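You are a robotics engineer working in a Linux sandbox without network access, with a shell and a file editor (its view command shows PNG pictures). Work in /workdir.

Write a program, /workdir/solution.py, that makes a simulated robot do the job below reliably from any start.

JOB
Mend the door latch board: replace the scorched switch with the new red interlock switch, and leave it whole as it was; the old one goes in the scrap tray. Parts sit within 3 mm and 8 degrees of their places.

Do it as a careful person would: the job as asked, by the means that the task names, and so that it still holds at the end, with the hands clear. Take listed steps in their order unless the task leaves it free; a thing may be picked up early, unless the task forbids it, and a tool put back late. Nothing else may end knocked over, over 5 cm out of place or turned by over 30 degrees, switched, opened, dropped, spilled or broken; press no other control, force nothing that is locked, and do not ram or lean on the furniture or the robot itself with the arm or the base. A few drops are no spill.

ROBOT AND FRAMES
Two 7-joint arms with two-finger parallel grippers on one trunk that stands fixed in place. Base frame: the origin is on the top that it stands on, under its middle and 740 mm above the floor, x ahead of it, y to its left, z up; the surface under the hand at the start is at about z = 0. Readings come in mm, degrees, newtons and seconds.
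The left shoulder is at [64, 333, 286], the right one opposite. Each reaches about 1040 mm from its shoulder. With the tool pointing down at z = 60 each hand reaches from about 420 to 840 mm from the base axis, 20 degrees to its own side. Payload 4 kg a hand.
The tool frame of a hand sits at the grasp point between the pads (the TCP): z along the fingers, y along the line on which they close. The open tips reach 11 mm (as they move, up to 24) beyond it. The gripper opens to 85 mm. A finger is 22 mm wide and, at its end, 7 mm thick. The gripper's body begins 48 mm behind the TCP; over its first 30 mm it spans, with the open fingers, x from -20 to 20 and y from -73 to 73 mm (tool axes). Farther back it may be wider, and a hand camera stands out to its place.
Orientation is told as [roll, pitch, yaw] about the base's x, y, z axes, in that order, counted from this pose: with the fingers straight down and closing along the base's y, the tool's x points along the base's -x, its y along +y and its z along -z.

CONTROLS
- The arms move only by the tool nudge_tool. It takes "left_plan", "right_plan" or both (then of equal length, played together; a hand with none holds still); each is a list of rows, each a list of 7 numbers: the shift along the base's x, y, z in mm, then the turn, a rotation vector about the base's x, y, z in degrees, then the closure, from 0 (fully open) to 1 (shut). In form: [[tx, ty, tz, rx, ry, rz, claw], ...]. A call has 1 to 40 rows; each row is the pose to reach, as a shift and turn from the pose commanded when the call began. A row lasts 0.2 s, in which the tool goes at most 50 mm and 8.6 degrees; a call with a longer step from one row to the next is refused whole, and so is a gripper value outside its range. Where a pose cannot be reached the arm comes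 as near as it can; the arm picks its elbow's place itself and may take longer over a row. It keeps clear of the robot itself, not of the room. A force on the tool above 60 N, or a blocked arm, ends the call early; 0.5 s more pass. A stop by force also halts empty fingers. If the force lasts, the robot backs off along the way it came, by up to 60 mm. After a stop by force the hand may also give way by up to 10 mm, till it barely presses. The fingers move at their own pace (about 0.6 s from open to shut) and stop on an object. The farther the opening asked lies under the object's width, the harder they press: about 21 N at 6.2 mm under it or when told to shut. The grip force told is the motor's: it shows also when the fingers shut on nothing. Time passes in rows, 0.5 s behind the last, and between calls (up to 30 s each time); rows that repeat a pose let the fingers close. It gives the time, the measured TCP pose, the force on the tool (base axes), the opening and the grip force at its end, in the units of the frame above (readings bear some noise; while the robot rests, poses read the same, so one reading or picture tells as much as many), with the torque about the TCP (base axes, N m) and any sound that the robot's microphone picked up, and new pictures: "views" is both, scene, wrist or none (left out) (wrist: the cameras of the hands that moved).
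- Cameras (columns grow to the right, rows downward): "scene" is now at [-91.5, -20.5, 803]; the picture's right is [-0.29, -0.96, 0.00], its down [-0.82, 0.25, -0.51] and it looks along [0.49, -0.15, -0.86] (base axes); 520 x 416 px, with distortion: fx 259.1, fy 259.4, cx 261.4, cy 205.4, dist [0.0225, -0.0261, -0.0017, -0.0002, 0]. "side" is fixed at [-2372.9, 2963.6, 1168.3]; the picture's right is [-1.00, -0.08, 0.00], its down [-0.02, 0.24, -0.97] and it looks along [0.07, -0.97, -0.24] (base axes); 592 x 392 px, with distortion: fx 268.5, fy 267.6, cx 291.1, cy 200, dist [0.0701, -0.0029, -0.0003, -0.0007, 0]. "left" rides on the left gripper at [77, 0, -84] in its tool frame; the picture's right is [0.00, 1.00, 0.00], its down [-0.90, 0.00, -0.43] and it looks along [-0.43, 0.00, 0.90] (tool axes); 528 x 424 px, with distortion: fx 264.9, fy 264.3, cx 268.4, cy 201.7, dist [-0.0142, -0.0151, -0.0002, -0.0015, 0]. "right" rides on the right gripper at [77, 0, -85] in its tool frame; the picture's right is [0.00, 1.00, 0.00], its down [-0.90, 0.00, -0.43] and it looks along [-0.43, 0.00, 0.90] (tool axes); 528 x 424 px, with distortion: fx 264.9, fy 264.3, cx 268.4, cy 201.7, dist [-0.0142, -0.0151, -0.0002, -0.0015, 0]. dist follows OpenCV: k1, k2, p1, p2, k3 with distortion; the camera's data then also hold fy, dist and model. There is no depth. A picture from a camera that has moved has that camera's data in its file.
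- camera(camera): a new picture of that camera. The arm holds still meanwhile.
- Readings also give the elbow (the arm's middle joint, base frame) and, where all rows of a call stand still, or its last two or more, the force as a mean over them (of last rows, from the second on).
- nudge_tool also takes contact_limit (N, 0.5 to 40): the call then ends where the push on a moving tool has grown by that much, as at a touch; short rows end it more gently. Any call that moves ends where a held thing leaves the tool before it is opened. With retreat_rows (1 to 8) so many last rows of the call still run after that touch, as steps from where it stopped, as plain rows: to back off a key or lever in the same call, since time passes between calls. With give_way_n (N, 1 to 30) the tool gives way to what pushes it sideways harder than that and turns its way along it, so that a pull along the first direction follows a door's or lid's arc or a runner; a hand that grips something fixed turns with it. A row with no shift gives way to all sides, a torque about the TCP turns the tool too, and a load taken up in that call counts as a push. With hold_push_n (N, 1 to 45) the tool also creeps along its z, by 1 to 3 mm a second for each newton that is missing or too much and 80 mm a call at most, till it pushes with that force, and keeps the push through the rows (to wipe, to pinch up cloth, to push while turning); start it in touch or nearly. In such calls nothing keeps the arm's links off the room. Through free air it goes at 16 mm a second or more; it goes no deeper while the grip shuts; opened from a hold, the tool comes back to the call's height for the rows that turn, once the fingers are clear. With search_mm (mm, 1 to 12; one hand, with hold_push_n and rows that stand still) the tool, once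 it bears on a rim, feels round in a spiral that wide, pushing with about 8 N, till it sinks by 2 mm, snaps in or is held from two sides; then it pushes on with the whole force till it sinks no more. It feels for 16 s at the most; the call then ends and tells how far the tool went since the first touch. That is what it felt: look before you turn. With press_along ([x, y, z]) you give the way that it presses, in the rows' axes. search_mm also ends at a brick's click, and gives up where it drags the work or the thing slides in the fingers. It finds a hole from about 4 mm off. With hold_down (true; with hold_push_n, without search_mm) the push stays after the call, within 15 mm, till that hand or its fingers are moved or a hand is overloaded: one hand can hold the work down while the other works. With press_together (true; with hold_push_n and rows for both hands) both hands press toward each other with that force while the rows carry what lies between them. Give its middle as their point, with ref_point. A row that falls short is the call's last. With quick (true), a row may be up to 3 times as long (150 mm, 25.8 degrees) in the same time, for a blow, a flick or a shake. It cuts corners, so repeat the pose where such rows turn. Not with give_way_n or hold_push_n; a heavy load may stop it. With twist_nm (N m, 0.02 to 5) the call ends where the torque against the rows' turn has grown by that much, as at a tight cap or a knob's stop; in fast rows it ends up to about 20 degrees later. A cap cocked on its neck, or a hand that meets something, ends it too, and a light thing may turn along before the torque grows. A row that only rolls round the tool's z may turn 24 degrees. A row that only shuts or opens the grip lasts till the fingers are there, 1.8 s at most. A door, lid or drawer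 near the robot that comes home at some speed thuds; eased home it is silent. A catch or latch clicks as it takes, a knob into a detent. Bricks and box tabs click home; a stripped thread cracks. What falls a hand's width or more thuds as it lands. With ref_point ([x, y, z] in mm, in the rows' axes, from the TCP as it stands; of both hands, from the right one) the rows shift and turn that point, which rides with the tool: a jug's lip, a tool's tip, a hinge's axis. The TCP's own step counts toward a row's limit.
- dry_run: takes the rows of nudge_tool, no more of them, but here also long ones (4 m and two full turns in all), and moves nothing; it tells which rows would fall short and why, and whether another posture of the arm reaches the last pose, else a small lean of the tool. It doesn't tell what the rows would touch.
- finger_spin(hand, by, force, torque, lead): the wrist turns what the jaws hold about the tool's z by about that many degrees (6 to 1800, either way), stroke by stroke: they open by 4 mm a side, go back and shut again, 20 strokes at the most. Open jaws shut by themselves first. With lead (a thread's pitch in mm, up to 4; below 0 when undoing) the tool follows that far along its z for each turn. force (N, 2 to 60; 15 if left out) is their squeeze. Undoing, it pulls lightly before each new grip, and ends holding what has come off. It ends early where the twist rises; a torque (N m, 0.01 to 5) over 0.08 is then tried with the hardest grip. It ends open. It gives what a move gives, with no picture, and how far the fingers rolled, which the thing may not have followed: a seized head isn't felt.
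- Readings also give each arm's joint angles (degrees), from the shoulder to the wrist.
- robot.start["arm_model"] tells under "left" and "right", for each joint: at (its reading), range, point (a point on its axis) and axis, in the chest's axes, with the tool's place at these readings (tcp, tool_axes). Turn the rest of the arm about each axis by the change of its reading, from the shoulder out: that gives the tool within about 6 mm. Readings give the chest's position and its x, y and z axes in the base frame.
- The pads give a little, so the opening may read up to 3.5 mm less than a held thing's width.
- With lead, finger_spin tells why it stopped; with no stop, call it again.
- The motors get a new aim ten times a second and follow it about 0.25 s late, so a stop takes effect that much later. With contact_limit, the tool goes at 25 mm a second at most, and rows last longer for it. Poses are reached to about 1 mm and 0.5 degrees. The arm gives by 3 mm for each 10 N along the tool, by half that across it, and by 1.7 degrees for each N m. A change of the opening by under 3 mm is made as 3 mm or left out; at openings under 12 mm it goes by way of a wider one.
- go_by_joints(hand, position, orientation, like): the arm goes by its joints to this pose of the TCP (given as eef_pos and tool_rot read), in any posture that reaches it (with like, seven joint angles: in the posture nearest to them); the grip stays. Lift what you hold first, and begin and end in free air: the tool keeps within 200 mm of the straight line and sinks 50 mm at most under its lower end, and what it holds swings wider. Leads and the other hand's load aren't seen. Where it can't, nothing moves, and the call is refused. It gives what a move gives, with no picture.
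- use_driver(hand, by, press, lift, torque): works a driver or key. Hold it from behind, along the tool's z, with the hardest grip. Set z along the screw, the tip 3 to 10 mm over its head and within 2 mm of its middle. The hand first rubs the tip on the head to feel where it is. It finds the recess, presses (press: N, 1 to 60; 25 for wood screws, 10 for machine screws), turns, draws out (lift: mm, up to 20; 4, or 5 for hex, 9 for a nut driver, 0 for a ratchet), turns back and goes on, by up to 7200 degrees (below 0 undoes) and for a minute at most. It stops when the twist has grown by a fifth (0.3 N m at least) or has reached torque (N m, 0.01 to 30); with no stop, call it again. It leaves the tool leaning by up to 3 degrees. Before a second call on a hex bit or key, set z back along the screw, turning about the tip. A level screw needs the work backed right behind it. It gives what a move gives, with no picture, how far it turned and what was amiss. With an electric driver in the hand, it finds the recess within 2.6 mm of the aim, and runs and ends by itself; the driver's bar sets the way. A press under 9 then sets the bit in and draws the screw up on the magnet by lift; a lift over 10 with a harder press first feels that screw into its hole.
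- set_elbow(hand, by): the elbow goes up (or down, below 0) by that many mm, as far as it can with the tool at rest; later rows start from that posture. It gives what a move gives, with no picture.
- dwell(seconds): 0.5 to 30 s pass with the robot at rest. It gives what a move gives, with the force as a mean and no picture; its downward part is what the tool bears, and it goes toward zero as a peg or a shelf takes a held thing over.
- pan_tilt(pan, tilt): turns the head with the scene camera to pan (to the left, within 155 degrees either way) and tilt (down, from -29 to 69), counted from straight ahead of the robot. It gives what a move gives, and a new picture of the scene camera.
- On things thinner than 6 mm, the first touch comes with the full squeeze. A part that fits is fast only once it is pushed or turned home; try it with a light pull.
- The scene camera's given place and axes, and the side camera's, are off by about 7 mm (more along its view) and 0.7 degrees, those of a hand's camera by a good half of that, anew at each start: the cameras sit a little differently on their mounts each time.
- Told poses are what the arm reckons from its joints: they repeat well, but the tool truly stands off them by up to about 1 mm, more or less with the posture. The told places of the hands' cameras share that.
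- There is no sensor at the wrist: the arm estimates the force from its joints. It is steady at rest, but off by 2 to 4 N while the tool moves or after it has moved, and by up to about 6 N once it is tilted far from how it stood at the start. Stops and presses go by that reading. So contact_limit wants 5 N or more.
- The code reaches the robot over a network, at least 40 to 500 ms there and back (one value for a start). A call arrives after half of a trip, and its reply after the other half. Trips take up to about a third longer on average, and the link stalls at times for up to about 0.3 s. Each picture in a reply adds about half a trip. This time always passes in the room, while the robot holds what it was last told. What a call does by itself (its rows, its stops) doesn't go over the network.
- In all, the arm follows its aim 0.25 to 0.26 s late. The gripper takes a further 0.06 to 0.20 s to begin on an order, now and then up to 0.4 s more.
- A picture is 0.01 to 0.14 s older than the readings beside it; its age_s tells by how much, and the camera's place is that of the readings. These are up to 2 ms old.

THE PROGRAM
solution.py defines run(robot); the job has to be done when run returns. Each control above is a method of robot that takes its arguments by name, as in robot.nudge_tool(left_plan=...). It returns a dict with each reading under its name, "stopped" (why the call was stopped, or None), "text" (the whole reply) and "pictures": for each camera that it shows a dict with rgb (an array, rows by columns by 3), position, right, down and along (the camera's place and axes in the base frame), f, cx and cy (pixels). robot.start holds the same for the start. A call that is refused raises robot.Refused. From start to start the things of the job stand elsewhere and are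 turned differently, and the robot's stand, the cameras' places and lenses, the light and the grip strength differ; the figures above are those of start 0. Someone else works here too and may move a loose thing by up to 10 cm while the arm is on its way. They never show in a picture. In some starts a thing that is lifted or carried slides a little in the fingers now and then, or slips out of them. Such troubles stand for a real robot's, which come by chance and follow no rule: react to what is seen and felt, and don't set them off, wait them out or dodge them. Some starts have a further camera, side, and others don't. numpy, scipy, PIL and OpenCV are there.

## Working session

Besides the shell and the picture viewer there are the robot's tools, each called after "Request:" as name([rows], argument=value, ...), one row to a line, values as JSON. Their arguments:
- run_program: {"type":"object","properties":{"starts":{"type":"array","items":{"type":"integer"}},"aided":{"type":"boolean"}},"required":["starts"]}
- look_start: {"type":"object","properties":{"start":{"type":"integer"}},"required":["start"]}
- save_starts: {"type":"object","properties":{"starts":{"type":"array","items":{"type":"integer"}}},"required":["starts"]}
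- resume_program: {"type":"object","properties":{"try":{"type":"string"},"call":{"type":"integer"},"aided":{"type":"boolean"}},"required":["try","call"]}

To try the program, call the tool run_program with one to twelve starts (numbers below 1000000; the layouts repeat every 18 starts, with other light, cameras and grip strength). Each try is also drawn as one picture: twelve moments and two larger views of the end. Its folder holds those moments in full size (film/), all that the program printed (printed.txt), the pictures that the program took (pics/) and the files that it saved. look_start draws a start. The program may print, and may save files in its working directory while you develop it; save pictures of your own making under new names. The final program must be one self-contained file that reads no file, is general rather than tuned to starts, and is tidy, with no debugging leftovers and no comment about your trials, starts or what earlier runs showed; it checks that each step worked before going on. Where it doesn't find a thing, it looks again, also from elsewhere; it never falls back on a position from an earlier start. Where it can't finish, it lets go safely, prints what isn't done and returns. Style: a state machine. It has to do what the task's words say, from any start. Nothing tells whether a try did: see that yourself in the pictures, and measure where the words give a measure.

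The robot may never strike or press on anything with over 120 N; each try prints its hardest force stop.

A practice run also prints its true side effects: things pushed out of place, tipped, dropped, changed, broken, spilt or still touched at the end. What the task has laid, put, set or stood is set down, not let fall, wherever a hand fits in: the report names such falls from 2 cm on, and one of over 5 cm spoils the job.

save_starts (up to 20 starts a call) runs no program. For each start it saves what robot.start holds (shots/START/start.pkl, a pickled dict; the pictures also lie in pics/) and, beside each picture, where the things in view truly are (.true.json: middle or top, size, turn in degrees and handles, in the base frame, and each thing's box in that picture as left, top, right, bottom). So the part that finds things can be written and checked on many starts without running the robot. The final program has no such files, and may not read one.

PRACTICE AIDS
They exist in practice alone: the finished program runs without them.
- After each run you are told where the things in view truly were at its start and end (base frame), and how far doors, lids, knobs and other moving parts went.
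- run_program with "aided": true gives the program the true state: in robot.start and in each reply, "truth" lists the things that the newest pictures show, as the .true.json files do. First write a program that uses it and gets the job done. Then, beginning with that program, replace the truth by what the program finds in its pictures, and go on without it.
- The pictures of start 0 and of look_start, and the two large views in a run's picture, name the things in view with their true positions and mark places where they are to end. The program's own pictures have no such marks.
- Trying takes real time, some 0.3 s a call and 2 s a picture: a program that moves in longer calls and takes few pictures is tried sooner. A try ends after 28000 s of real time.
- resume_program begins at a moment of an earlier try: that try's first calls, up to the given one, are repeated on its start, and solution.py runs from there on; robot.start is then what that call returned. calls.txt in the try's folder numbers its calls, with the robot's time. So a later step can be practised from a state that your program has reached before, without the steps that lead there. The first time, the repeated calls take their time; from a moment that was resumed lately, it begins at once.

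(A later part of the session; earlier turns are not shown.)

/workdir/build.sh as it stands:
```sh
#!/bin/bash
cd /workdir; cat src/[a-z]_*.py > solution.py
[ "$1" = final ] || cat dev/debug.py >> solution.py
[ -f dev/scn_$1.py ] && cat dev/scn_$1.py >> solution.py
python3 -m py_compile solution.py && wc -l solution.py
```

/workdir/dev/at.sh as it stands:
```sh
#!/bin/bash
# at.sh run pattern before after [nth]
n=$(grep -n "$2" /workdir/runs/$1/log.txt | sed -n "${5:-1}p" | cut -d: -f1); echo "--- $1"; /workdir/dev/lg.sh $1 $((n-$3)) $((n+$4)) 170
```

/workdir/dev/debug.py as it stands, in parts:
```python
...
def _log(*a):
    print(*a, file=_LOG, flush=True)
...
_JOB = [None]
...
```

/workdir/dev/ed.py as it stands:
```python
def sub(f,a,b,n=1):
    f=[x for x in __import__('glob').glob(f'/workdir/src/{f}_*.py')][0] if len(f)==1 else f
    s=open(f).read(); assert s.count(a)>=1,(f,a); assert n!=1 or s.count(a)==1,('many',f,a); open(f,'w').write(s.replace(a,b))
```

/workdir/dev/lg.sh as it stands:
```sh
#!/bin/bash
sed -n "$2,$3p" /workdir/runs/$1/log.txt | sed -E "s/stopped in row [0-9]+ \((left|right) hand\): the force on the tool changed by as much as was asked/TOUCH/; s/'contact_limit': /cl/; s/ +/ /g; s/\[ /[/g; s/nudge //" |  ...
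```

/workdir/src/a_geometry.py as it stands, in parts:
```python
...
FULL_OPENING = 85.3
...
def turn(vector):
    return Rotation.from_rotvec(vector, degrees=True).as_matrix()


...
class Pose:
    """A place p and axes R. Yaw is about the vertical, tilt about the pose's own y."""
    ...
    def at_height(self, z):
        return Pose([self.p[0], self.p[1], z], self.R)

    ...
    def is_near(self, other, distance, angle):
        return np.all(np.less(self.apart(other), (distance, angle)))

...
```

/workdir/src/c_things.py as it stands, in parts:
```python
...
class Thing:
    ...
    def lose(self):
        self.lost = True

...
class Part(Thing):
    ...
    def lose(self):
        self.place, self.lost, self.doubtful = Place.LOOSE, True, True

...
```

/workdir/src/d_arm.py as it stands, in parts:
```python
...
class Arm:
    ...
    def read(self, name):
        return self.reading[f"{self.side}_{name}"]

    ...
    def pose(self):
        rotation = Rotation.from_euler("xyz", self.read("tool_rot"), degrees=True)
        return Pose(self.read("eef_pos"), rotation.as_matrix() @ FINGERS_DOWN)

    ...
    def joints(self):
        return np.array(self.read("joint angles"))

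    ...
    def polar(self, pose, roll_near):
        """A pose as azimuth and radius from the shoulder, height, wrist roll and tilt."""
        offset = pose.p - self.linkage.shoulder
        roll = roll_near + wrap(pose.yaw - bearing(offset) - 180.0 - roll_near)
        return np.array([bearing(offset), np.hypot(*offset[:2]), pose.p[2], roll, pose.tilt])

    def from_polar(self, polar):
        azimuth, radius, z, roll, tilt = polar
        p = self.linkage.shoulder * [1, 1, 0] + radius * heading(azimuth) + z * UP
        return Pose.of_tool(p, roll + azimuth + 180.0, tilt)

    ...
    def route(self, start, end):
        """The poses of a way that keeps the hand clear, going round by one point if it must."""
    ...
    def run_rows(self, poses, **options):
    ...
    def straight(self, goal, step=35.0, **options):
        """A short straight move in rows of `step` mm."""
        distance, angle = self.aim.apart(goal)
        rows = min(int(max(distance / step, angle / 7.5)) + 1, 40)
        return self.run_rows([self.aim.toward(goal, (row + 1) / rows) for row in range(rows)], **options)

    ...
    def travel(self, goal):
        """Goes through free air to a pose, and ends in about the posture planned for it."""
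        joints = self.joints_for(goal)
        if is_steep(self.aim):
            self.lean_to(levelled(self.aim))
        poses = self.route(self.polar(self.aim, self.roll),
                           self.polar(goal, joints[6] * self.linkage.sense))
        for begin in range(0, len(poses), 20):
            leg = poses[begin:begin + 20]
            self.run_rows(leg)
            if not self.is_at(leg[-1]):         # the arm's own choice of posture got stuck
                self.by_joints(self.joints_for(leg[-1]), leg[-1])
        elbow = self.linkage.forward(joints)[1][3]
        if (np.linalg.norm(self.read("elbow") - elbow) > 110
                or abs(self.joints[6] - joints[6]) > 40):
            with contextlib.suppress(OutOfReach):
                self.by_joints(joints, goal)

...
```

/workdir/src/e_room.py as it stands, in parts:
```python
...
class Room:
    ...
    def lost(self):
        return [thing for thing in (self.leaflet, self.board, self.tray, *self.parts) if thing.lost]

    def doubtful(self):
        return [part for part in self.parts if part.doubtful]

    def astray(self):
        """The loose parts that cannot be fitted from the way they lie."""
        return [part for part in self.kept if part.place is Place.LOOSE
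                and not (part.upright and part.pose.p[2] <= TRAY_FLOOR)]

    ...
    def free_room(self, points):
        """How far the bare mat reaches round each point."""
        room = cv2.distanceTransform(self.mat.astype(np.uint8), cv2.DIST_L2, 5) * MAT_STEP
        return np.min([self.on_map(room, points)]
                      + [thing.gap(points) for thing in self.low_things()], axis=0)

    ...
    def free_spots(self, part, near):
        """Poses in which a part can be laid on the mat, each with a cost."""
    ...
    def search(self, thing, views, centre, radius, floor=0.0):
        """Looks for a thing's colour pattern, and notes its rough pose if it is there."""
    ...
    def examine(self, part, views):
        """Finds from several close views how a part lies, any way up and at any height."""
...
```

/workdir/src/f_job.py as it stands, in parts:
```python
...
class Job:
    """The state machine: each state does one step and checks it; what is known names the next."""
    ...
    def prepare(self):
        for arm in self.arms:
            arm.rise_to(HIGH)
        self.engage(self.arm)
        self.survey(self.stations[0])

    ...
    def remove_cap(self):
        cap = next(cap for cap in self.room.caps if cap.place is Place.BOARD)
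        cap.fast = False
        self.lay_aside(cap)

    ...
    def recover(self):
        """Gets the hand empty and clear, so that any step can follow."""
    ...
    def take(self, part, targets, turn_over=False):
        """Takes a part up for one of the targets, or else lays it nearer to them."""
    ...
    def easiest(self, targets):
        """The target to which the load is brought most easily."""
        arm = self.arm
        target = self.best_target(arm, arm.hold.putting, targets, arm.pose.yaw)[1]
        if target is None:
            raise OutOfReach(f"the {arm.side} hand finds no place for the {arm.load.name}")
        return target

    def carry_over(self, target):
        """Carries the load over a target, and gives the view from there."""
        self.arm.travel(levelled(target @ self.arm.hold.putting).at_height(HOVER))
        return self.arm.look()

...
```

Request:
run_program(starts=[7,15,2,0], aided=true)

```text
start 7: the program ran to its end; ended at 591 s after 264 calls; force stops 0; side effects: none; picture: runs/022_start7/film.png
truly, at the start (base frame, mm): latch board middle [365.0, -272.0, 24.0], turned -56.0 degrees; grey monitor switch middle [347.0, -237.0, 24.0], turned -56.0 degrees; red interlock switch middle [180.0, -230.0, 5.0], turned -8.0 degrees; blue sensing switch middle [392.0, -303.0, 24.0], turned -56.0 degrees; keeper bar middle [365.0, -272.0, 34.0], turned -56.0 degrees; retainer cap middle [327.0, -216.0, 47.0], turned -56.0 degrees; retainer cap middle [404.0, -328.0, 47.0], turned -56.0 degrees; scorched switch middle [369.0, -270.0, 24.0], turned -56.0 degrees; scrap top [511.0, -387.0, 4.0], turned -45.0 degrees; leaflet middle [481.0, -50.0, 133.0], turned -57.0 degrees; scrap tray middle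 [511.0, -387.0, 12.0], turned -45.0 degrees
truly, at the end (base frame, mm): latch board middle [365.0, -272.0, 24.0], turned -56.0 degrees; grey monitor switch middle [347.0, -237.0, 24.0], turned -56.0 degrees; red interlock switch middle [369.0, -270.0, 24.0], turned -55.0 degrees; blue sensing switch middle [392.0, -303.0, 24.0], turned -56.0 degrees; keeper bar middle [365.0, -272.0, 34.0], turned -56.0 degrees; retainer cap middle [327.0, -216.0, 47.0], turned -101.0 degrees; retainer cap middle [404.0, -328.0, 47.0], turned -121.0 degrees; scorched switch middle [516.0, -384.0, 9.0], turned -45.0 degrees; scrap top [511.0, -387.0, 4.0], turned -45.0 degrees; scrap tray middle [511.0, -387.0, 12.0], turned -45.0 degrees; leaflet middle [481.0, -50.0, 133.0], turned -57.0 degrees
FIT_CAP: the hand is not over the retainer cap
The latch board is mended.

start 15: the program crashed; ended at 202 s after 92 calls; force stops 0; side effects: lb keeper is still touched; picture: runs/022_start15/film.png
truly, at the start (base frame, mm): latch board middle [227.0, -3.0, 24.0], turned -83.0 degrees; grey monitor switch middle [227.0, 36.0, 24.0], turned -83.0 degrees; red interlock switch middle [201.0, 232.0, 5.0], turned -25.0 degrees; blue sensing switch middle [236.0, -43.0, 24.0], turned -83.0 degrees; keeper bar middle [227.0, -3.0, 34.0], turned -83.0 degrees; retainer cap middle [220.0, 65.0, 47.0], turned -83.0 degrees; retainer cap middle [235.0, -70.0, 47.0], turned -83.0 degrees; scorched switch middle [232.0, -3.0, 24.0], turned -83.0 degrees; scrap top [237.0, -185.0, 4.0], turned -90.0 degrees; leaflet middle [486.0, -3.0, 133.0], turned -89.0 degrees; scrap tray middle [237.0, -185.0, 12.0], turned -90.0 degrees
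truly, at the end (base frame, mm): latch board middle [227.0, -3.0, 24.0], turned -83.0 degrees; grey monitor switch middle [227.0, 36.0, 24.0], turned -83.0 degrees; red interlock switch middle [201.0, 232.0, 5.0], turned -25.0 degrees; blue sensing switch middle [236.0, -43.0, 24.0], turned -83.0 degrees; keeper bar middle [213.0, -336.0, 126.0], turned -150.0 degrees; retainer cap middle [316.0, 64.0, 8.0], turned -90.0 degrees; retainer cap middle [136.0, -71.0, 8.0], turned -90.0 degrees; scorched switch middle [232.0, -3.0, 24.0], turned -83.0 degrees; scrap top [237.0, -185.0, 4.0], turned -90.0 degrees; scrap tray middle [237.0, -185.0, 12.0], turned -90.0 degrees; leaflet middle [486.0, -3.0, 133.0], turned -89.0 degrees
Traceback (most recent call last):
  File "solution.py", line 1834, in _upset
    J.take(part, spots, True); J.put_on_mat(spots); break
                               ~~~~~~~~~~~~^^^^^^^
  File "solution.py", line 1661, in put_on_mat
    self.set_down(target)
    ~~~~~~~~~~~~~^^^^^^^^
  File "solution.py", line 1678, in set_down
    raise Trouble(f"the {part.name} found no footing")
<run_path>.Trouble: the keeper bar found no footing

During handling of the above exception, another exception occurred:

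Traceback (most recent call last):
  File "solution.py", line 910, in by_joints
    reply = self.robot.go_by_joints(hand=self.side, position=pose.p.tolist(),
  File "solution.py", line 1795, in call
    try: r = getattr(s.r, name)(**k)
             ~~~~~~~~~~~~~~~~~~^^^^^
Refused: it found no way there; nothing moved

The above exception was the direct cause of the following exception:

Traceback (most recent call last):
  File "solution.py", line 1808, in run
    _run(_Robot(robot))
    ~~~~^^^^^^^^^^^^^^^
  File "solution.py", line 1729, in run
    Job(robot).run()
    ~~~~~~~~~~~~~~^^
  File "solution.py", line 1836, in _upset
    J.troubles += 1; J.recover()
                     ~~~~~~~~~^^
  File "solution.py", line 1745, in g
    r = f(s, *a, **k)
  File "solution.py", line 1426, in recover
    self.put_on_mat(self.room.free_spots(arm.load, arm.pose.p))
    ~~~~~~~~~~~~~~~^^^^^^^^^^^^^^^^^^^^^^^^^^^^^^^^^^^^^^^^^^^^
  File "solution.py", line 1661, in put_on_mat
    self.set_down(target)
    ~~~~~~~~~~~~~^^^^^^^^
  File "solution.py", line 1674, in set_down
    arm.lean_to(tool)
    ~~~~~~~~~~~^^^^^^
  File "solution.py", line 930, in lean_to
    self.by_joints(self.joints_for(pose), pose)
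    ~~~~~~~~~~~~~~^^^^^^^^^^^^^^^^^^^^^^^^^^^^^
  File "solution.py", line 913, in by_joints
    raise OutOfReach(f"the {self.side} arm cannot go to {pose.p.round()}") from refusal
<run_path>.OutOfReach: the left arm cannot go to [ 212. -337.  150.]

start 2: the program ran to its end; ended at 338 s after 207 calls; force stops 0; side effects: none; picture: runs/022_start2/film.png
truly, at the start (base frame, mm): latch board middle [251.0, 51.0, 24.0], turned -114.0 degrees; grey monitor switch middle [270.0, 85.0, 24.0], turned -114.0 degrees; blue sensing switch middle [238.0, 12.0, 24.0], turned -114.0 degrees; keeper bar middle [251.0, 51.0, 34.0], turned -114.0 degrees; retainer cap middle [278.0, 113.0, 47.0], turned -114.0 degrees; scorched switch middle [254.0, 48.0, 24.0], turned -114.0 degrees; scrap top [237.0, -185.0, 4.0], turned -90.0 degrees; leaflet middle [477.0, 53.0, 133.0], turned -81.0 degrees; scrap tray middle [237.0, -185.0, 12.0], turned -90.0 degrees
truly, at the end (base frame, mm): latch board middle [251.0, 51.0, 24.0], turned -114.0 degrees; grey monitor switch middle [270.0, 85.0, 24.0], turned -114.0 degrees; red interlock switch middle [254.0, 48.0, 24.0], turned -114.0 degrees; blue sensing switch middle [238.0, 12.0, 24.0], turned -114.0 degrees; keeper bar middle [251.0, 52.0, 34.0], turned -114.0 degrees; retainer cap middle [278.0, 113.0, 47.0], turned -114.0 degrees; retainer cap middle [223.0, -11.0, 47.0], turned -115.0 degrees; scrap top [237.0, -185.0, 4.0], turned -90.0 degrees; leaflet middle [477.0, 53.0, 133.0], turned -81.0 degrees
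The latch board is mended.

start 0: the program ran to its end; ended at 645 s after 310 calls; force stops 0; side effects: none; picture: runs/022_start0/film.png
truly, at the start (base frame, mm): latch board middle [377.0, -217.0, 24.0], turned -24.0 degrees; grey monitor switch middle [344.0, -198.0, 24.0], turned -24.0 degrees; red interlock switch middle [213.0, -115.0, 5.0], turned -129.0 degrees; blue sensing switch middle [417.0, -230.0, 24.0], turned -24.0 degrees; keeper bar middle [377.0, -217.0, 34.0], turned -24.0 degrees; retainer cap middle [315.0, -190.0, 47.0], turned -24.0 degrees; retainer cap middle [439.0, -245.0, 47.0], turned -24.0 degrees; scorched switch middle [380.0, -214.0, 24.0], turned -24.0 degrees; scrap top [511.0, -387.0, 4.0], turned -45.0 degrees; leaflet middle [551.0, -71.0, 133.0], turned -40.0 degrees; scrap tray middle [511.0, -387.0, 12.0], turned -45.0 degrees
truly, at the end (base frame, mm): latch board middle [377.0, -217.0, 24.0], turned -24.0 degrees; grey monitor switch middle [344.0, -198.0, 24.0], turned -24.0 degrees; red interlock switch middle [380.0, -214.0, 24.0], turned -24.0 degrees; blue sensing switch middle [417.0, -230.0, 24.0], turned -24.0 degrees; keeper bar middle [377.0, -218.0, 34.0], turned -24.0 degrees; retainer cap middle [315.0, -190.0, 47.0], turned -80.0 degrees; retainer cap middle [439.0, -245.0, 47.0], turned -24.0 degrees; scorched switch middle [514.0, -383.0, 9.0], turned -15.0 degrees; scrap top [511.0, -387.0, 4.0], turned -45.0 degrees; leaflet middle [551.0, -71.0, 133.0], turned -40.0 degrees; scrap tray middle [511.0, -387.0, 12.0], turned -45.0 degrees
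The latch board is mended.
```

```bash
cd /workdir && cat > dev/scn_edge.py <<'EOF'


# ---- practice scenario: the bar is dropped rolled, till it stands on edge; the job goes on
_job_run = Job.run
def _edge(J):
    _JOB[0] = J; room = J.room; bar = room.bar
    J.prepare()
    while room.lost(): J.search()
    J.remove_cap(); J.remove_cap()
    for i, roll in enumerate((55, 70, 62, 78, 48)):
        try:
            spots = room.free_spots(bar, bar.centre)
            J.take(bar, spots); arm = J.arm
            J.carry_over(J.easiest([(c + max(0, 70 - room.free_room(s.p[None])[0]) / 10, s) for c, s in spots[::3]]))
            level = arm.aim
            arm.straight((level @ Pose(R=turn([roll * .6, 0, 0]))).at_height(70))
            arm.load = None
            arm.claw = 1 - (arm.opening + 3) / FULL_OPENING; arm.run_rows([arm.aim] * 2)
            arm.claw = 0.4; arm.run_rows([arm.aim] * 4)
            bar.pose = Pose(arm.pose.p); bar.lose(); arm.straight(level)
        except Trouble: pass
        for _ in range(3):
            try:
                J.recover()
                while room.lost(): J.search()
                while room.doubtful(): J.examine()
                break
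            except Trouble: pass
        if room.astray(): break
    _log("   UPSET DONE")
    J.prepare = lambda: None
    _job_run(J)
Job.run = _edge
EOF
./build.sh edge
```

```text
1842 solution.py
```

Request:
run_program(starts=[2,5,9], aided=true)

```text
start 2: the program ran to its end; ended at 528 s after 324 calls; force stops 0; side effects: none; picture: runs/023_start2/film.png
truly, at the start (base frame, mm): latch board middle [251.0, 51.0, 24.0], turned -114.0 degrees; grey monitor switch middle [270.0, 85.0, 24.0], turned -114.0 degrees; blue sensing switch middle [238.0, 12.0, 24.0], turned -114.0 degrees; keeper bar middle [251.0, 51.0, 34.0], turned -114.0 degrees; retainer cap middle [278.0, 113.0, 47.0], turned -114.0 degrees; scorched switch middle [254.0, 48.0, 24.0], turned -114.0 degrees; scrap top [237.0, -185.0, 4.0], turned -90.0 degrees; leaflet middle [477.0, 53.0, 133.0], turned -81.0 degrees; scrap tray middle [237.0, -185.0, 12.0], turned -90.0 degrees
truly, at the end (base frame, mm): latch board middle [251.0, 51.0, 24.0], turned -114.0 degrees; grey monitor switch middle [270.0, 85.0, 24.0], turned -114.0 degrees; red interlock switch middle [254.0, 48.0, 24.0], turned -113.0 degrees; blue sensing switch middle [238.0, 12.0, 24.0], turned -114.0 degrees; keeper bar middle [251.0, 51.0, 34.0], turned -114.0 degrees; retainer cap middle [278.0, 113.0, 47.0], turned -114.0 degrees; retainer cap middle [223.0, -11.0, 47.0], turned -115.0 degrees; scrap top [237.0, -185.0, 4.0], turned -90.0 degrees; leaflet middle [477.0, 53.0, 133.0], turned -81.0 degrees
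The latch board is mended.

start 5: the program crashed; ended at 260 s after 156 calls; force stops 0; side effects: lb keeper is still touched; picture: runs/023_start5/film.png
truly, at the start (base frame, mm): latch board middle [217.0, 119.0, 24.0], turned -105.0 degrees; grey monitor switch middle [231.0, 156.0, 24.0], turned -105.0 degrees; red interlock switch middle [241.0, 350.0, 5.0], turned -170.0 degrees; blue sensing switch middle [211.0, 79.0, 24.0], turned -105.0 degrees; keeper bar middle [217.0, 119.0, 34.0], turned -105.0 degrees; retainer cap middle [235.0, 185.0, 47.0], turned -105.0 degrees; retainer cap middle [199.0, 54.0, 47.0], turned -105.0 degrees; scorched switch middle [221.0, 117.0, 24.0], turned -105.0 degrees; scrap top [187.0, -135.0, 4.0], turned -90.0 degrees; leaflet middle [442.0, 168.0, 133.0], turned -78.0 degrees; scrap tray middle [187.0, -135.0, 12.0], turned -90.0 degrees
truly, at the end (base frame, mm): latch board middle [217.0, 119.0, 24.0], turned -105.0 degrees; blue sensing switch middle [211.0, 79.0, 24.0], turned -105.0 degrees; keeper bar middle [297.0, -55.0, 85.0], turned -90.0 degrees; retainer cap middle [199.0, -26.0, 8.0], turned -120.0 degrees; scrap tray middle [187.0, -135.0, 12.0], turned -90.0 degrees; leaflet middle [443.0, 168.0, 133.0], turned -78.0 degrees
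Traceback (most recent call last):
  File "solution.py", line 1808, in run
    _run(_Robot(robot))
    ~~~~^^^^^^^^^^^^^^^
  File "solution.py", line 1729, in run
    Job(robot).run()
    ~~~~~~~~~~~~~~^^
  File "solution.py", line 1833, in _edge
    J.recover()
    ~~~~~~~~~^^
  File "solution.py", line 1745, in g
    r = f(s, *a, **k)
  File "solution.py", line 1426, in recover
    self.put_on_mat(self.room.free_spots(arm.load, arm.pose.p))
    ~~~~~~~~~~~~~~~^^^^^^^^^^^^^^^^^^^^^^^^^^^^^^^^^^^^^^^^^^^^
  File "solution.py", line 1656, in put_on_mat
    view = self.past_load(self.carry_over(target))
                          ~~~~~~~~~~~~~~~^^^^^^^^
  File "solution.py", line 1640, in carry_over
    self.arm.travel(levelled(target @ self.arm.hold.putting).at_height(HOVER))
    ~~~~~~~~~~~~~~~^^^^^^^^^^^^^^^^^^^^^^^^^^^^^^^^^^^^^^^^^^^^^^^^^^^^^^^^^^^
  File "solution.py", line 941, in travel
    self.run_rows(leg)
    ~~~~~~~~~~~~~^^^^^
  File "solution.py", line 863, in run_rows
    reply = self.robot.nudge_tool(**{f"{self.side}_plan": np.array(rows).tolist()}, **options)
  File "solution.py", line 1795, in call
    try: r = getattr(s.r, name)(**k)
             ~~~~~~~~~~~~~~~~~~^^^^^
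Refused: row 1 steps farther than a row can; nothing moved

start 9: the program ran to its end; ended at 367 s after 217 calls; force stops 0; side effects: none; picture: runs/023_start9/film.png
truly, at the start (base frame, mm): latch board middle [232.0, 191.0, 24.0], turned -52.0 degrees; grey monitor switch middle [212.0, 224.0, 24.0], turned -52.0 degrees; red interlock switch middle [65.0, 176.0, 5.0], turned -77.0 degrees; blue sensing switch middle [260.0, 160.0, 24.0], turned -52.0 degrees; keeper bar middle [232.0, 190.0, 34.0], turned -52.0 degrees; retainer cap middle [190.0, 244.0, 47.0], turned -52.0 degrees; retainer cap middle [273.0, 137.0, 47.0], turned -52.0 degrees; scorched switch middle [236.0, 192.0, 24.0], turned -52.0 degrees; scrap top [187.0, -35.0, 4.0], turned -90.0 degrees; leaflet middle [491.0, 239.0, 133.0], turned -94.0 degrees; scrap tray middle [187.0, -35.0, 12.0], turned -90.0 degrees
truly, at the end (base frame, mm): latch board middle [232.0, 190.0, 24.0], turned -53.0 degrees; grey monitor switch middle [212.0, 224.0, 24.0], turned -53.0 degrees; red interlock switch middle [236.0, 192.0, 24.0], turned -53.0 degrees; blue sensing switch middle [260.0, 160.0, 24.0], turned -53.0 degrees; keeper bar middle [231.0, 191.0, 34.0], turned -52.0 degrees; retainer cap middle [190.0, 244.0, 47.0], turned -53.0 degrees; retainer cap middle [273.0, 136.0, 47.0], turned -52.0 degrees; leaflet middle [491.0, 239.0, 133.0], turned -94.0 degrees; scrap tray middle [187.0, -35.0, 12.0], turned -90.0 degrees
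The latch board is mended.
```

```bash
cd /workdir && grep -E "EXAM|!!|== set|UPSET" runs/023_start{2,5,9}/log.txt | cut -c9-220; dev/at.sh 023_start5 '!!' 3 6 1; dev/at.sh 023_start9 '== set_right' 0 24 1
```

```text
_start2/log.txt:    EXAM v024 keeper bar c=[97.5 69.8  5. ] up=[0. 0. 1.] LOOSE sup=0.89 truth c=[97.0, 70.0, 5.0] tilt=0 err=0.6
_start2/log.txt:    EXAM v032 keeper bar c=[233.1 340.1   5. ] up=[0. 0. 1.] LOOSE sup=0.71 truth c=[232.0, 341.0, 5.0] tilt=0 err=1.4
_start2/log.txt:    EXAM v040 keeper bar c=[100.9 147.5   5. ] up=[0. 0. 1.] LOOSE sup=0.78 truth c=[100.0, 148.0, 5.0] tilt=180 err=1.0
_start2/log.txt:    EXAM v048 keeper bar c=[243.4 348.5   5. ] up=[-0. -0.  1.] LOOSE sup=0.96 truth c=[242.0, 349.0, 5.0] tilt=0 err=1.5
_start2/log.txt:    EXAM v056 keeper bar c=[104.2 163.7   8. ] up=[ 0. -1.  0.] LOOSE sup=0.79 truth c=[103.0, 164.0, 8.0] tilt=90 err=1.2
_start2/log.txt:   UPSET DONE
_start2/log.txt:== set_right t=331.6 cpu=32
_start2/log.txt:    EXAM v064 keeper bar c=[266.8 324.7   5. ] up=[0. 0. 1.] LOOSE sup=0.85 truth c=[265.0, 325.0, 5.0] tilt=0 err=1.8
_start5/log.txt:    EXAM v024 keeper bar c=[ 61.2 139.6   5. ] up=[-0. -0.  1.] LOOSE sup=0.99 truth c=[62.0, 139.0, 5.0] tilt=0 err=1.0
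_start5/log.txt:    EXAM v032 keeper bar c=[-52. 153.   5.] up=[0. 0. 1.] LOOSE sup=0.97 truth c=[-51.0, 153.0, 5.0] tilt=0 err=1.0
_start5/log.txt:    EXAM v040 keeper bar c=[ 31.4 144.6   5. ] up=[0. 0. 1.] LOOSE sup=0.99 truth c=[32.0, 144.0, 5.0] tilt=0 err=0.8
_start5/log.txt:!! the right arm met something on its way
_start9/log.txt:    EXAM v024 keeper bar c=[300.2 303.8   8. ] up=[-0.  1. -0.] LOOSE sup=0.79 truth c=[300.0, 303.0, 8.0] tilt=90 err=0.8
_start9/log.txt:   UPSET DONE
_start9/log.txt:== set_right t=150.3 cpu=15
_start9/log.txt:    EXAM v032 keeper bar c=[340.9 -43.7   5. ] up=[0. 0. 1.] LOOSE sup=0.78 truth c=[340.0, -45.0, 5.0] tilt=0 err=1.6
--- 023_start5
 #152 r n=10 d=[279.9 -199.8 -0.1] -> [311.3 -55.5 100.6] [0.1 0.4 -90. ] F=[0.7 0.5 0.4] o=16.1 el=664 
 look v043 right [311.3 -55.5 100.6] y-90.0 t0.4
 #154 r n=7 d=[0. 0. -30.2] -> [313.5 -54. 73. ] [-45. 0.5 -89.9] F=[0. -2.1 -1. ] o=16.1 el=530 stopped in row 7 (right hand): the arm was blocked; the commanded pose is
!! the right arm met something on its way
== recover t=258.0 cpu=22
 #155 r n=3 d=[0. 0. 27.] -> [312.1 -54.9 100.3] [-45. 0.4 -89.9] F=[1.9 -1.7 -0.6] o=16.1 el=547 
 #156 nudge_tool REFUSED row 1 steps farther than a row can; nothing moved
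--- 023_start9
== set_right t=150.3 cpu=15
 #86 r n=20 d=[-12. 40.8 14. ] -> [303.4 293.6 95.7] [0.2 -0.2 -98.4] F=[-0.5 -0.8 0.5] o=85.2 el=475 
 #87 r n=5 d=[-3.4 10.2 3.7] -> [299.9 303.2 99.9] [0.1 -0.2 -61.8] F=[-0.5 -0.8 0.7] o=85.2 el=462 
 #88 r n=4 d=[0. 0. 0.] -> [299.8 303.2 99.5] [0.1 -0.2 -61.9] F=[0.7 -0.2 0.5] o=20.4 el=462 
 look v025 right [299.8 303.2 99.5] y-61.9 t-0.2
 fit BAR [305.67 305.82 7.97] y122.5 t-60.9 d=[1.09 -0.35 0. ] dy=-0.05 sup=0.82
 #90 r n=2 d=[1.3 -0. -53.5] -> [301.6 303.9 45.9] [0.1 -0.2 -61.9] F=[-0.2 -1.7 -0.1] o=20.4 el=440 
 look v026 right [301.6 303.9 45.9] y-61.9 t-0.2
 fit BAR [304.9 305.99 7.97] y122.5 t-60.9 d=[-0.77 0.17 0. ] dy=-0.00 sup=0.63
 #92 r n=7 d=[-0.9 0. -19.9] {cl7.0} -> [300.7 303.3 25.9] [0.1 -0.2 -61.9] F=[-0.6 0.2 0.5] o=20.4 el=431 
 #93 r n=4 d=[0. 0. 0.] -> [300.8 304.1 26.7] [0.1 -0.2 -61.9] F=[0.6 -0.4 1.4] o=10.1 el=431 
 #94 r n=4 d=[0. 0. 6.] {cl35.0} -> [300.5 303.7 32.2] [0.1 -0.2 -61.9] F=[0.2 0.5 0. ] o=10.1 el=434 
 #95 r n=7 d=[0. 0. 67.6] -> [300.2 303.7 99.6] [0. -0.2 -61.9] F=[0.2 -1.8 -0.4] o=10.1 el=462 
 #96 r n=10 d=[28.1 -353.9 0.1] -> [328.1 -50.2 100.2] [-0.2 -0.1 -60.3] F=[-0.3 -0.4 0.8] o=10.1 el=636 
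 #97 go_by r n=1 d=[0 0 0] -> [328.6 -49.8 100. ] [0.1 -0.2 -59.9] F=[0. 0. 0.5] o=10.1 el=658 
 look v027 right [328.6 -49.8 100. ] y-59.9 t-0.2
 #99 r n=5 d=[-0. -0.4 -43.3] -> [328.5 -50.5 56.6] [0.1 -0.3 -59.9] F=[-0.3 -1.7 0.9] o=10.1 el=638 
 #100 r n=19 d=[0. 0.1 -37. ] {cl7.0} -> [328.7 -50. 26.6] [0.1 -0.2 -59.8] F=[0.7 -0.4 0.2] o=10.1 el=621 TOUCH; the commanded pose now lies on the row's line, as far al
 #101 r n=4 d=[0. 0. 0.] -> [328.7 -50. 26.5] [0.1 -0.2 -59.9] F=[0.6 -0.3 0. ] o=21.6 el=621 
 #102 r n=1 d=[0. 0. 9.9] -> [328.4 -50.5 36.4] [0.2 -0.2 -59.9] F=[-0.9 -0.2 0.7] o=21.6 el=627 
 #103 r n=10 d=[16.3 9.4 0. ] {cl7.0} -> [344.6 -41.1 36.6] [0.1 -0.2 -59.9] F=[-0.8 -1. -0.4] o=21.6 el=621 
 #104 r n=7 d=[0. 0. 63.5] -> [345.1 -41.4 100.2] [0.2 -0.2 -59.9] F=[0.8 0.7 0.8] o=21.6 el=653 
 look v028 right [345.1 -41.4 100.2] y-59.9 t-0.2
== examine t=188.1 cpu=16
 #106 r n=4 d=[0. 0. 0.] -> [345.1 -41.3 100. ] [0.2 -0.2 -59.9] F=[0.7 0.6 0.8] o=85.2 el=652 
```

```bash
cd /workdir && python3 dev/ex.py 023_start2 32 40 56
```

```text
32 keeper bar [233.09 340.05   5.  ] [0. 0. 1.] [([232.0, 341.0, 5.0], 0)]
40 keeper bar [100.92 147.52   5.  ] [0. 0. 1.] [([100.0, 148.0, 5.0], 180)]
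56 keeper bar [104.2  163.71   7.97] [ 0. -1.  0.] [([103.0, 164.0, 8.0], 90)]
```

View /workdir/view/a.png

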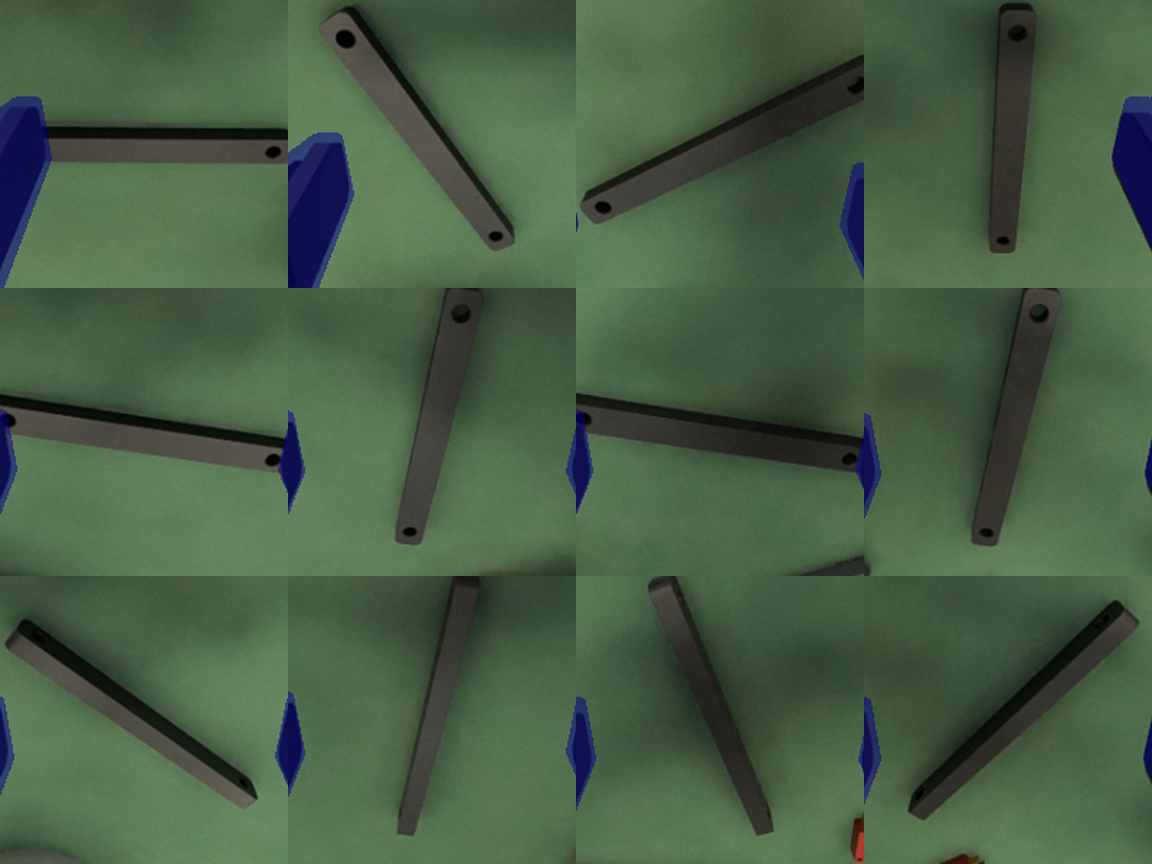

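```bash
cd /workdir && python3 - <<'EOF'
exec(open('dev/ed.py').read())
sub('d','''        poses = self.route(self.polar(self.aim, self.roll),
                           self.polar(goal, joints[6] * self.linkage.sense))
''','''        start = self.polar(self.aim, self.roll)
        if not self.aim.is_near(self.from_polar(start), 1.0, 1.0):
            self.straight(self.from_polar(start))
        poses = self.route(start, self.polar(goal, joints[6] * self.linkage.sense))
''')
EOF
./build.sh drop
```

```text
1832 solution.py
```

Request:
run_program(starts=[0,1,2,3,4,5,6,8], aided=true)

```text
start 0: the program ran to its end; ended at 439 s after 256 calls; force stops 0; side effects: none; picture: runs/024_start0/film.png
truly, at the start (base frame, mm): latch board middle [377.0, -217.0, 24.0], turned -24.0 degrees; grey monitor switch middle [344.0, -198.0, 24.0], turned -24.0 degrees; red interlock switch middle [213.0, -115.0, 5.0], turned -129.0 degrees; blue sensing switch middle [417.0, -230.0, 24.0], turned -24.0 degrees; keeper bar middle [377.0, -217.0, 34.0], turned -24.0 degrees; retainer cap middle [315.0, -190.0, 47.0], turned -24.0 degrees; retainer cap middle [439.0, -245.0, 47.0], turned -24.0 degrees; scorched switch middle [380.0, -214.0, 24.0], turned -24.0 degrees; scrap top [511.0, -387.0, 4.0], turned -45.0 degrees; leaflet middle [551.0, -71.0, 133.0], turned -40.0 degrees; scrap tray middle [511.0, -387.0, 12.0], turned -45.0 degrees
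truly, at the end (base frame, mm): latch board middle [377.0, -217.0, 24.0], turned -24.0 degrees; grey monitor switch middle [344.0, -198.0, 24.0], turned -24.0 degrees; red interlock switch middle [380.0, -214.0, 24.0], turned -24.0 degrees; blue sensing switch middle [417.0, -230.0, 24.0], turned -24.0 degrees; keeper bar middle [378.0, -218.0, 34.0], turned -24.0 degrees; retainer cap middle [315.0, -190.0, 47.0], turned -24.0 degrees; retainer cap middle [439.0, -245.0, 47.0], turned -50.0 degrees; scorched switch middle [516.0, -384.0, 9.0], turned -14.0 degrees; scrap top [511.0, -387.0, 4.0], turned -45.0 degrees; leaflet middle [551.0, -71.0, 133.0], turned -40.0 degrees; scrap tray middle [511.0, -387.0, 12.0], turned -45.0 degrees
SCRAP_OLD: the scorched switch slipped out of the fingers
FIT_CAP: the retainer cap slipped out of the fingers
FIT_CAP: the retainer cap slipped out of the fingers
The latch board is mended.

start 1: the program ran to its end; ended at 334 s after 183 calls; force stops 0; side effects: none; picture: runs/024_start1/film.png
truly, at the start (base frame, mm): latch board middle [227.0, 143.0, 24.0], turned -115.0 degrees; grey monitor switch middle [246.0, 176.0, 24.0], turned -115.0 degrees; red interlock switch middle [99.0, 27.0, 5.0], turned 154.0 degrees; blue sensing switch middle [213.0, 103.0, 24.0], turned -115.0 degrees; keeper bar middle [227.0, 143.0, 34.0], turned -115.0 degrees; retainer cap middle [255.0, 205.0, 47.0], turned -115.0 degrees; retainer cap middle [198.0, 81.0, 47.0], turned -115.0 degrees; scorched switch middle [230.0, 140.0, 24.0], turned -115.0 degrees; scrap top [187.0, -135.0, 4.0], turned -90.0 degrees; leaflet middle [428.0, 249.0, 133.0], turned -91.0 degrees; scrap tray middle [187.0, -135.0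, 12.0], turned -90.0 degrees
truly, at the end (base frame, mm): latch board middle [227.0, 143.0, 24.0], turned -115.0 degrees; grey monitor switch middle [246.0, 176.0, 24.0], turned -115.0 degrees; red interlock switch middle [230.0, 140.0, 24.0], turned -115.0 degrees; blue sensing switch middle [213.0, 103.0, 24.0], turned -115.0 degrees; keeper bar middle [227.0, 143.0, 34.0], turned -115.0 degrees; retainer cap middle [255.0, 205.0, 47.0], turned -114.0 degrees; retainer cap middle [198.0, 81.0, 47.0], turned -115.0 degrees; scorched switch middle [183.0, -142.0, 9.0], turned 150.0 degrees; scrap top [187.0, -135.0, 4.0], turned -90.0 degrees; leaflet middle [428.0, 249.0, 133.0], turned -91.0 degrees; scrap tray middle [187.0, -135.0, 12.0], turned -90.0 degrees
REMOVE_BAR: the keeper bar slipped out of the fingers
The latch board is mended.

start 2: the program ran to its end; ended at 500 s after 295 calls; force stops 0; side effects: none; picture: runs/024_start2/film.png
truly, at the start (base frame, mm): latch board middle [251.0, 51.0, 24.0], turned -114.0 degrees; grey monitor switch middle [270.0, 85.0, 24.0], turned -114.0 degrees; blue sensing switch middle [238.0, 12.0, 24.0], turned -114.0 degrees; keeper bar middle [251.0, 51.0, 34.0], turned -114.0 degrees; retainer cap middle [278.0, 113.0, 47.0], turned -114.0 degrees; scorched switch middle [254.0, 48.0, 24.0], turned -114.0 degrees; scrap top [237.0, -185.0, 4.0], turned -90.0 degrees; leaflet middle [477.0, 53.0, 133.0], turned -81.0 degrees; scrap tray middle [237.0, -185.0, 12.0], turned -90.0 degrees
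truly, at the end (base frame, mm): latch board middle [251.0, 51.0, 24.0], turned -114.0 degrees; grey monitor switch middle [270.0, 85.0, 24.0], turned -114.0 degrees; red interlock switch middle [254.0, 48.0, 24.0], turned -114.0 degrees; blue sensing switch middle [238.0, 12.0, 24.0], turned -114.0 degrees; keeper bar middle [251.0, 51.0, 34.0], turned -114.0 degrees; retainer cap middle [278.0, 113.0, 47.0], turned -114.0 degrees; retainer cap middle [223.0, -11.0, 47.0], turned -65.0 degrees; scorched switch middle [242.0, -190.0, 9.0], turned -120.0 degrees; scrap top [237.0, -185.0, 4.0], turned -90.0 degrees; leaflet middle [477.0, 53.0, 133.0], turned -81.0 degrees; scrap tray middle [237.0, -185.0, 12.0], turned -90.0 degrees
REMOVE_BAR: the keeper bar slipped out of the fingers
FIT_CAP: the retainer cap slipped out of the fingers
FIT_CAP: the retainer cap slipped out of the fingers
The latch board is mended.

start 3: the program ran to its end; ended at 477 s after 277 calls; force stops 0; side effects: none; picture: runs/024_start3/film.png
truly, at the start (base frame, mm): latch board middle [301.0, -131.0, 24.0], turned -41.0 degrees; grey monitor switch middle [274.0, -103.0, 24.0], turned -41.0 degrees; blue sensing switch middle [335.0, -155.0, 24.0], turned -41.0 degrees; keeper bar middle [301.0, -131.0, 34.0], turned -41.0 degrees; retainer cap middle [352.0, -176.0, 47.0], turned -41.0 degrees; scorched switch middle [305.0, -129.0, 24.0], turned -41.0 degrees; scrap top [440.0, -317.0, 4.0], turned -45.0 degrees; leaflet middle [490.0, -5.0, 133.0], turned -53.0 degrees; scrap tray middle [440.0, -317.0, 12.0], turned -45.0 degrees
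truly, at the end (base frame, mm): latch board middle [301.0, -131.0, 24.0], turned -41.0 degrees; grey monitor switch middle [274.0, -103.0, 24.0], turned -41.0 degrees; red interlock switch middle [304.0, -129.0, 24.0], turned -41.0 degrees; blue sensing switch middle [335.0, -155.0, 24.0], turned -41.0 degrees; keeper bar middle [301.0, -131.0, 34.0], turned -41.0 degrees; retainer cap middle [249.0, -87.0, 47.0], turned -63.0 degrees; retainer cap middle [352.0, -176.0, 47.0], turned -135.0 degrees; scorched switch middle [441.0, -313.0, 9.0], turned 15.0 degrees; scrap top [440.0, -317.0, 4.0], turned -45.0 degrees; leaflet middle [490.0, -5.0, 133.0], turned -53.0 degrees; scrap tray middle [440.0, -317.0, 12.0], turned -45.0 degrees
REMOVE_CAP: the retainer cap slipped out of the fingers
FIT_BAR: the keeper bar slipped out of the fingers
FIT_BAR: the keeper bar slipped out of the fingers
FIT_CAP: the retainer cap slipped out of the fingers
The latch board is mended.

start 4: the program ran to its end; ended at 278 s after 158 calls; force stops 0; side effects: none; picture: runs/024_start4/film.png
truly, at the start (base frame, mm): latch board middle [305.0, -338.0, 24.0], turned 7.0 degrees; grey monitor switch middle [266.0, -338.0, 24.0], turned 7.0 degrees; red interlock switch middle [371.0, -205.0, 5.0], turned 54.0 degrees; blue sensing switch middle [346.0, -329.0, 24.0], turned 7.0 degrees; keeper bar middle [305.0, -338.0, 34.0], turned 7.0 degrees; retainer cap middle [373.0, -330.0, 47.0], turned 7.0 degrees; scorched switch middle [306.0, -333.0, 24.0], turned 7.0 degrees; scrap top [511.0, -387.0, 4.0], turned -45.0 degrees; leaflet middle [529.0, -47.0, 133.0], turned -45.0 degrees; scrap tray middle [511.0, -387.0, 12.0], turned -45.0 degrees
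truly, at the end (base frame, mm): latch board middle [305.0, -338.0, 24.0], turned 6.0 degrees; grey monitor switch middle [266.0, -338.0, 24.0], turned 6.0 degrees; red interlock switch middle [371.0, -205.0, 5.0], turned 54.0 degrees; blue sensing switch middle [346.0, -329.0, 24.0], turned 7.0 degrees; keeper bar middle [245.0, -158.0, 5.0], turned 0.0 degrees; retainer cap middle [237.0, -235.0, 8.0], turned 0.0 degrees; retainer cap middle [452.0, -270.0, 8.0], turned 0.0 degrees; scorched switch middle [319.0, -343.0, 27.0], turned -168.0 degrees; scrap top [511.0, -387.0, 4.0], turned -45.0 degrees; scrap tray middle [511.0, -387.0, 12.0], turned -45.0 degrees; leaflet middle [529.0, -47.0, 133.0], turned -45.0 degrees
REMOVE_BAR: the keeper bar slipped out of the fingers
SCRAP_OLD: the scorched switch slipped out of the fingers
SCRAP_OLD: the scorched switch slipped out of the fingers
SCRAP_OLD: no hand can reach the scorched switch
SCRAP_OLD: no hand can reach the scorched switch
SCRAP_OLD: no hand can reach the scorched switch
SCRAP_OLD: no hand can reach the scorched switch
SCRAP_OLD: no hand can reach the scorched switch
SCRAP_OLD: no hand can reach the scorched switch
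SCRAP_OLD: no hand can reach the scorched switch
SCRAP_OLD: no hand can reach the scorched switch
Not done: the retainer cap is not on the board; the retainer cap is not on the board; the keeper bar is not on the board; the red interlock switch is not on the board; the scorched switch is not in the scrap tray

start 5: the program ran to its end; ended at 391 s after 242 calls; force stops 0; side effects: none; picture: runs/024_start5/film.png
truly, at the start (base frame, mm): latch board middle [217.0, 119.0, 24.0], turned -105.0 degrees; grey monitor switch middle [231.0, 156.0, 24.0], turned -105.0 degrees; red interlock switch middle [241.0, 350.0, 5.0], turned -170.0 degrees; blue sensing switch middle [211.0, 79.0, 24.0], turned -105.0 degrees; keeper bar middle [217.0, 119.0, 34.0], turned -105.0 degrees; retainer cap middle [235.0, 185.0, 47.0], turned -105.0 degrees; retainer cap middle [199.0, 54.0, 47.0], turned -105.0 degrees; scorched switch middle [221.0, 117.0, 24.0], turned -105.0 degrees; scrap top [187.0, -135.0, 4.0], turned -90.0 degrees; leaflet middle [442.0, 168.0, 133.0], turned -78.0 degrees; scrap tray middle [187.0, -135.0, 12.0], turned -90.0 degrees
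truly, at the end (base frame, mm): latch board middle [217.0, 119.0, 24.0], turned -105.0 degrees; grey monitor switch middle [232.0, 156.0, 24.0], turned -105.0 degrees; red interlock switch middle [221.0, 117.0, 24.0], turned -105.0 degrees; blue sensing switch middle [211.0, 78.0, 24.0], turned -105.0 degrees; keeper bar middle [217.0, 120.0, 34.0], turned -105.0 degrees; retainer cap middle [235.0, 185.0, 47.0], turned -123.0 degrees; retainer cap middle [200.0, 54.0, 47.0], turned -104.0 degrees; leaflet middle [442.0, 168.0, 133.0], turned -78.0 degrees; scrap tray middle [187.0, -135.0, 12.0], turned -90.0 degrees
REMOVE_CAP: the retainer cap slipped out of the fingers
REMOVE_CAP: the retainer cap slipped out of the fingers
REMOVE_CAP: the retainer cap slipped out of the fingers
The latch board is mended.

start 6: the program ran to its end; ended at 390 s after 212 calls; force stops 0; side effects: none; picture: runs/024_start6/film.png
truly, at the start (base frame, mm): latch board middle [207.0, 12.0, 24.0], turned -135.0 degrees; grey monitor switch middle [237.0, 36.0, 24.0], turned -135.0 degrees; red interlock switch middle [234.0, 179.0, 5.0], turned -96.0 degrees; keeper bar middle [207.0, 12.0, 34.0], turned -135.0 degrees; retainer cap middle [255.0, 59.0, 47.0], turned -135.0 degrees; retainer cap middle [159.0, -36.0, 47.0], turned -135.0 degrees; scorched switch middle [209.0, 8.0, 24.0], turned -135.0 degrees; scrap top [237.0, -185.0, 4.0], turned -90.0 degrees; leaflet middle [472.0, 10.0, 133.0], turned -75.0 degrees; scrap tray middle [237.0, -185.0, 12.0], turned -90.0 degrees
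truly, at the end (base frame, mm): latch board middle [207.0, 12.0, 24.0], turned -135.0 degrees; grey monitor switch middle [237.0, 36.0, 24.0], turned -135.0 degrees; red interlock switch middle [209.0, 8.0, 24.0], turned -135.0 degrees; blue sensing switch middle [181.0, -21.0, 24.0], turned -135.0 degrees; keeper bar middle [207.0, 12.0, 34.0], turned -135.0 degrees; retainer cap middle [255.0, 59.0, 47.0], turned -134.0 degrees; retainer cap middle [158.0, -36.0, 49.0], turned -143.0 degrees; scorched switch middle [235.0, -192.0, 9.0], turned 150.0 degrees; scrap top [237.0, -185.0, 4.0], turned -90.0 degrees; leaflet middle [472.0, 10.0, 133.0], turned -75.0 degrees; scrap tray middle [237.0, -185.0, 12.0], turned -90.0 degrees
FIT_SWITCH: the red interlock switch slipped out of the fingers
FIT_CAP: the retainer cap slipped out of the fingers
The latch board is mended.

start 8: the program ran to its end; ended at 539 s after 265 calls; force stops 0; side effects: none; picture: runs/024_start8/film.png
truly, at the start (base frame, mm): latch board middle [230.0, -23.0, 24.0], turned -76.0 degrees; grey monitor switch middle [225.0, 16.0, 24.0], turned -76.0 degrees; red interlock switch middle [256.0, 206.0, 5.0], turned 81.0 degrees; blue sensing switch middle [243.0, -62.0, 24.0], turned -76.0 degrees; keeper bar middle [230.0, -23.0, 34.0], turned -76.0 degrees; retainer cap middle [214.0, 44.0, 47.0], turned -76.0 degrees; retainer cap middle [246.0, -89.0, 47.0], turned -76.0 degrees; scorched switch middle [234.0, -23.0, 24.0], turned -76.0 degrees; scrap top [287.0, -235.0, 4.0], turned -90.0 degrees; leaflet middle [523.0, 63.0, 133.0], turned -86.0 degrees; scrap tray middle [287.0, -235.0, 12.0], turned -90.0 degrees
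truly, at the end (base frame, mm): latch board middle [230.0, -23.0, 24.0], turned -76.0 degrees; grey monitor switch middle [225.0, 16.0, 24.0], turned -76.0 degrees; red interlock switch middle [234.0, -23.0, 24.0], turned -76.0 degrees; blue sensing switch middle [243.0, -62.0, 24.0], turned -76.0 degrees; keeper bar middle [230.0, -23.0, 34.0], turned -76.0 degrees; retainer cap middle [214.0, 44.0, 47.0], turned -52.0 degrees; retainer cap middle [245.0, -89.0, 47.0], turned -76.0 degrees; scorched switch middle [290.0, -237.0, 9.0], turned -90.0 degrees; scrap top [287.0, -235.0, 4.0], turned -90.0 degrees; scrap tray middle [287.0, -235.0, 12.0], turned -90.0 degrees; leaflet middle [523.0, 63.0, 133.0], turned -86.0 degrees
FIT_SWITCH: the red interlock switch slipped out of the fingers
FIT_BAR: the keeper bar slipped out of the fingers
FIT_BAR: the keeper bar slipped out of the fingers
The latch board is mended.
```

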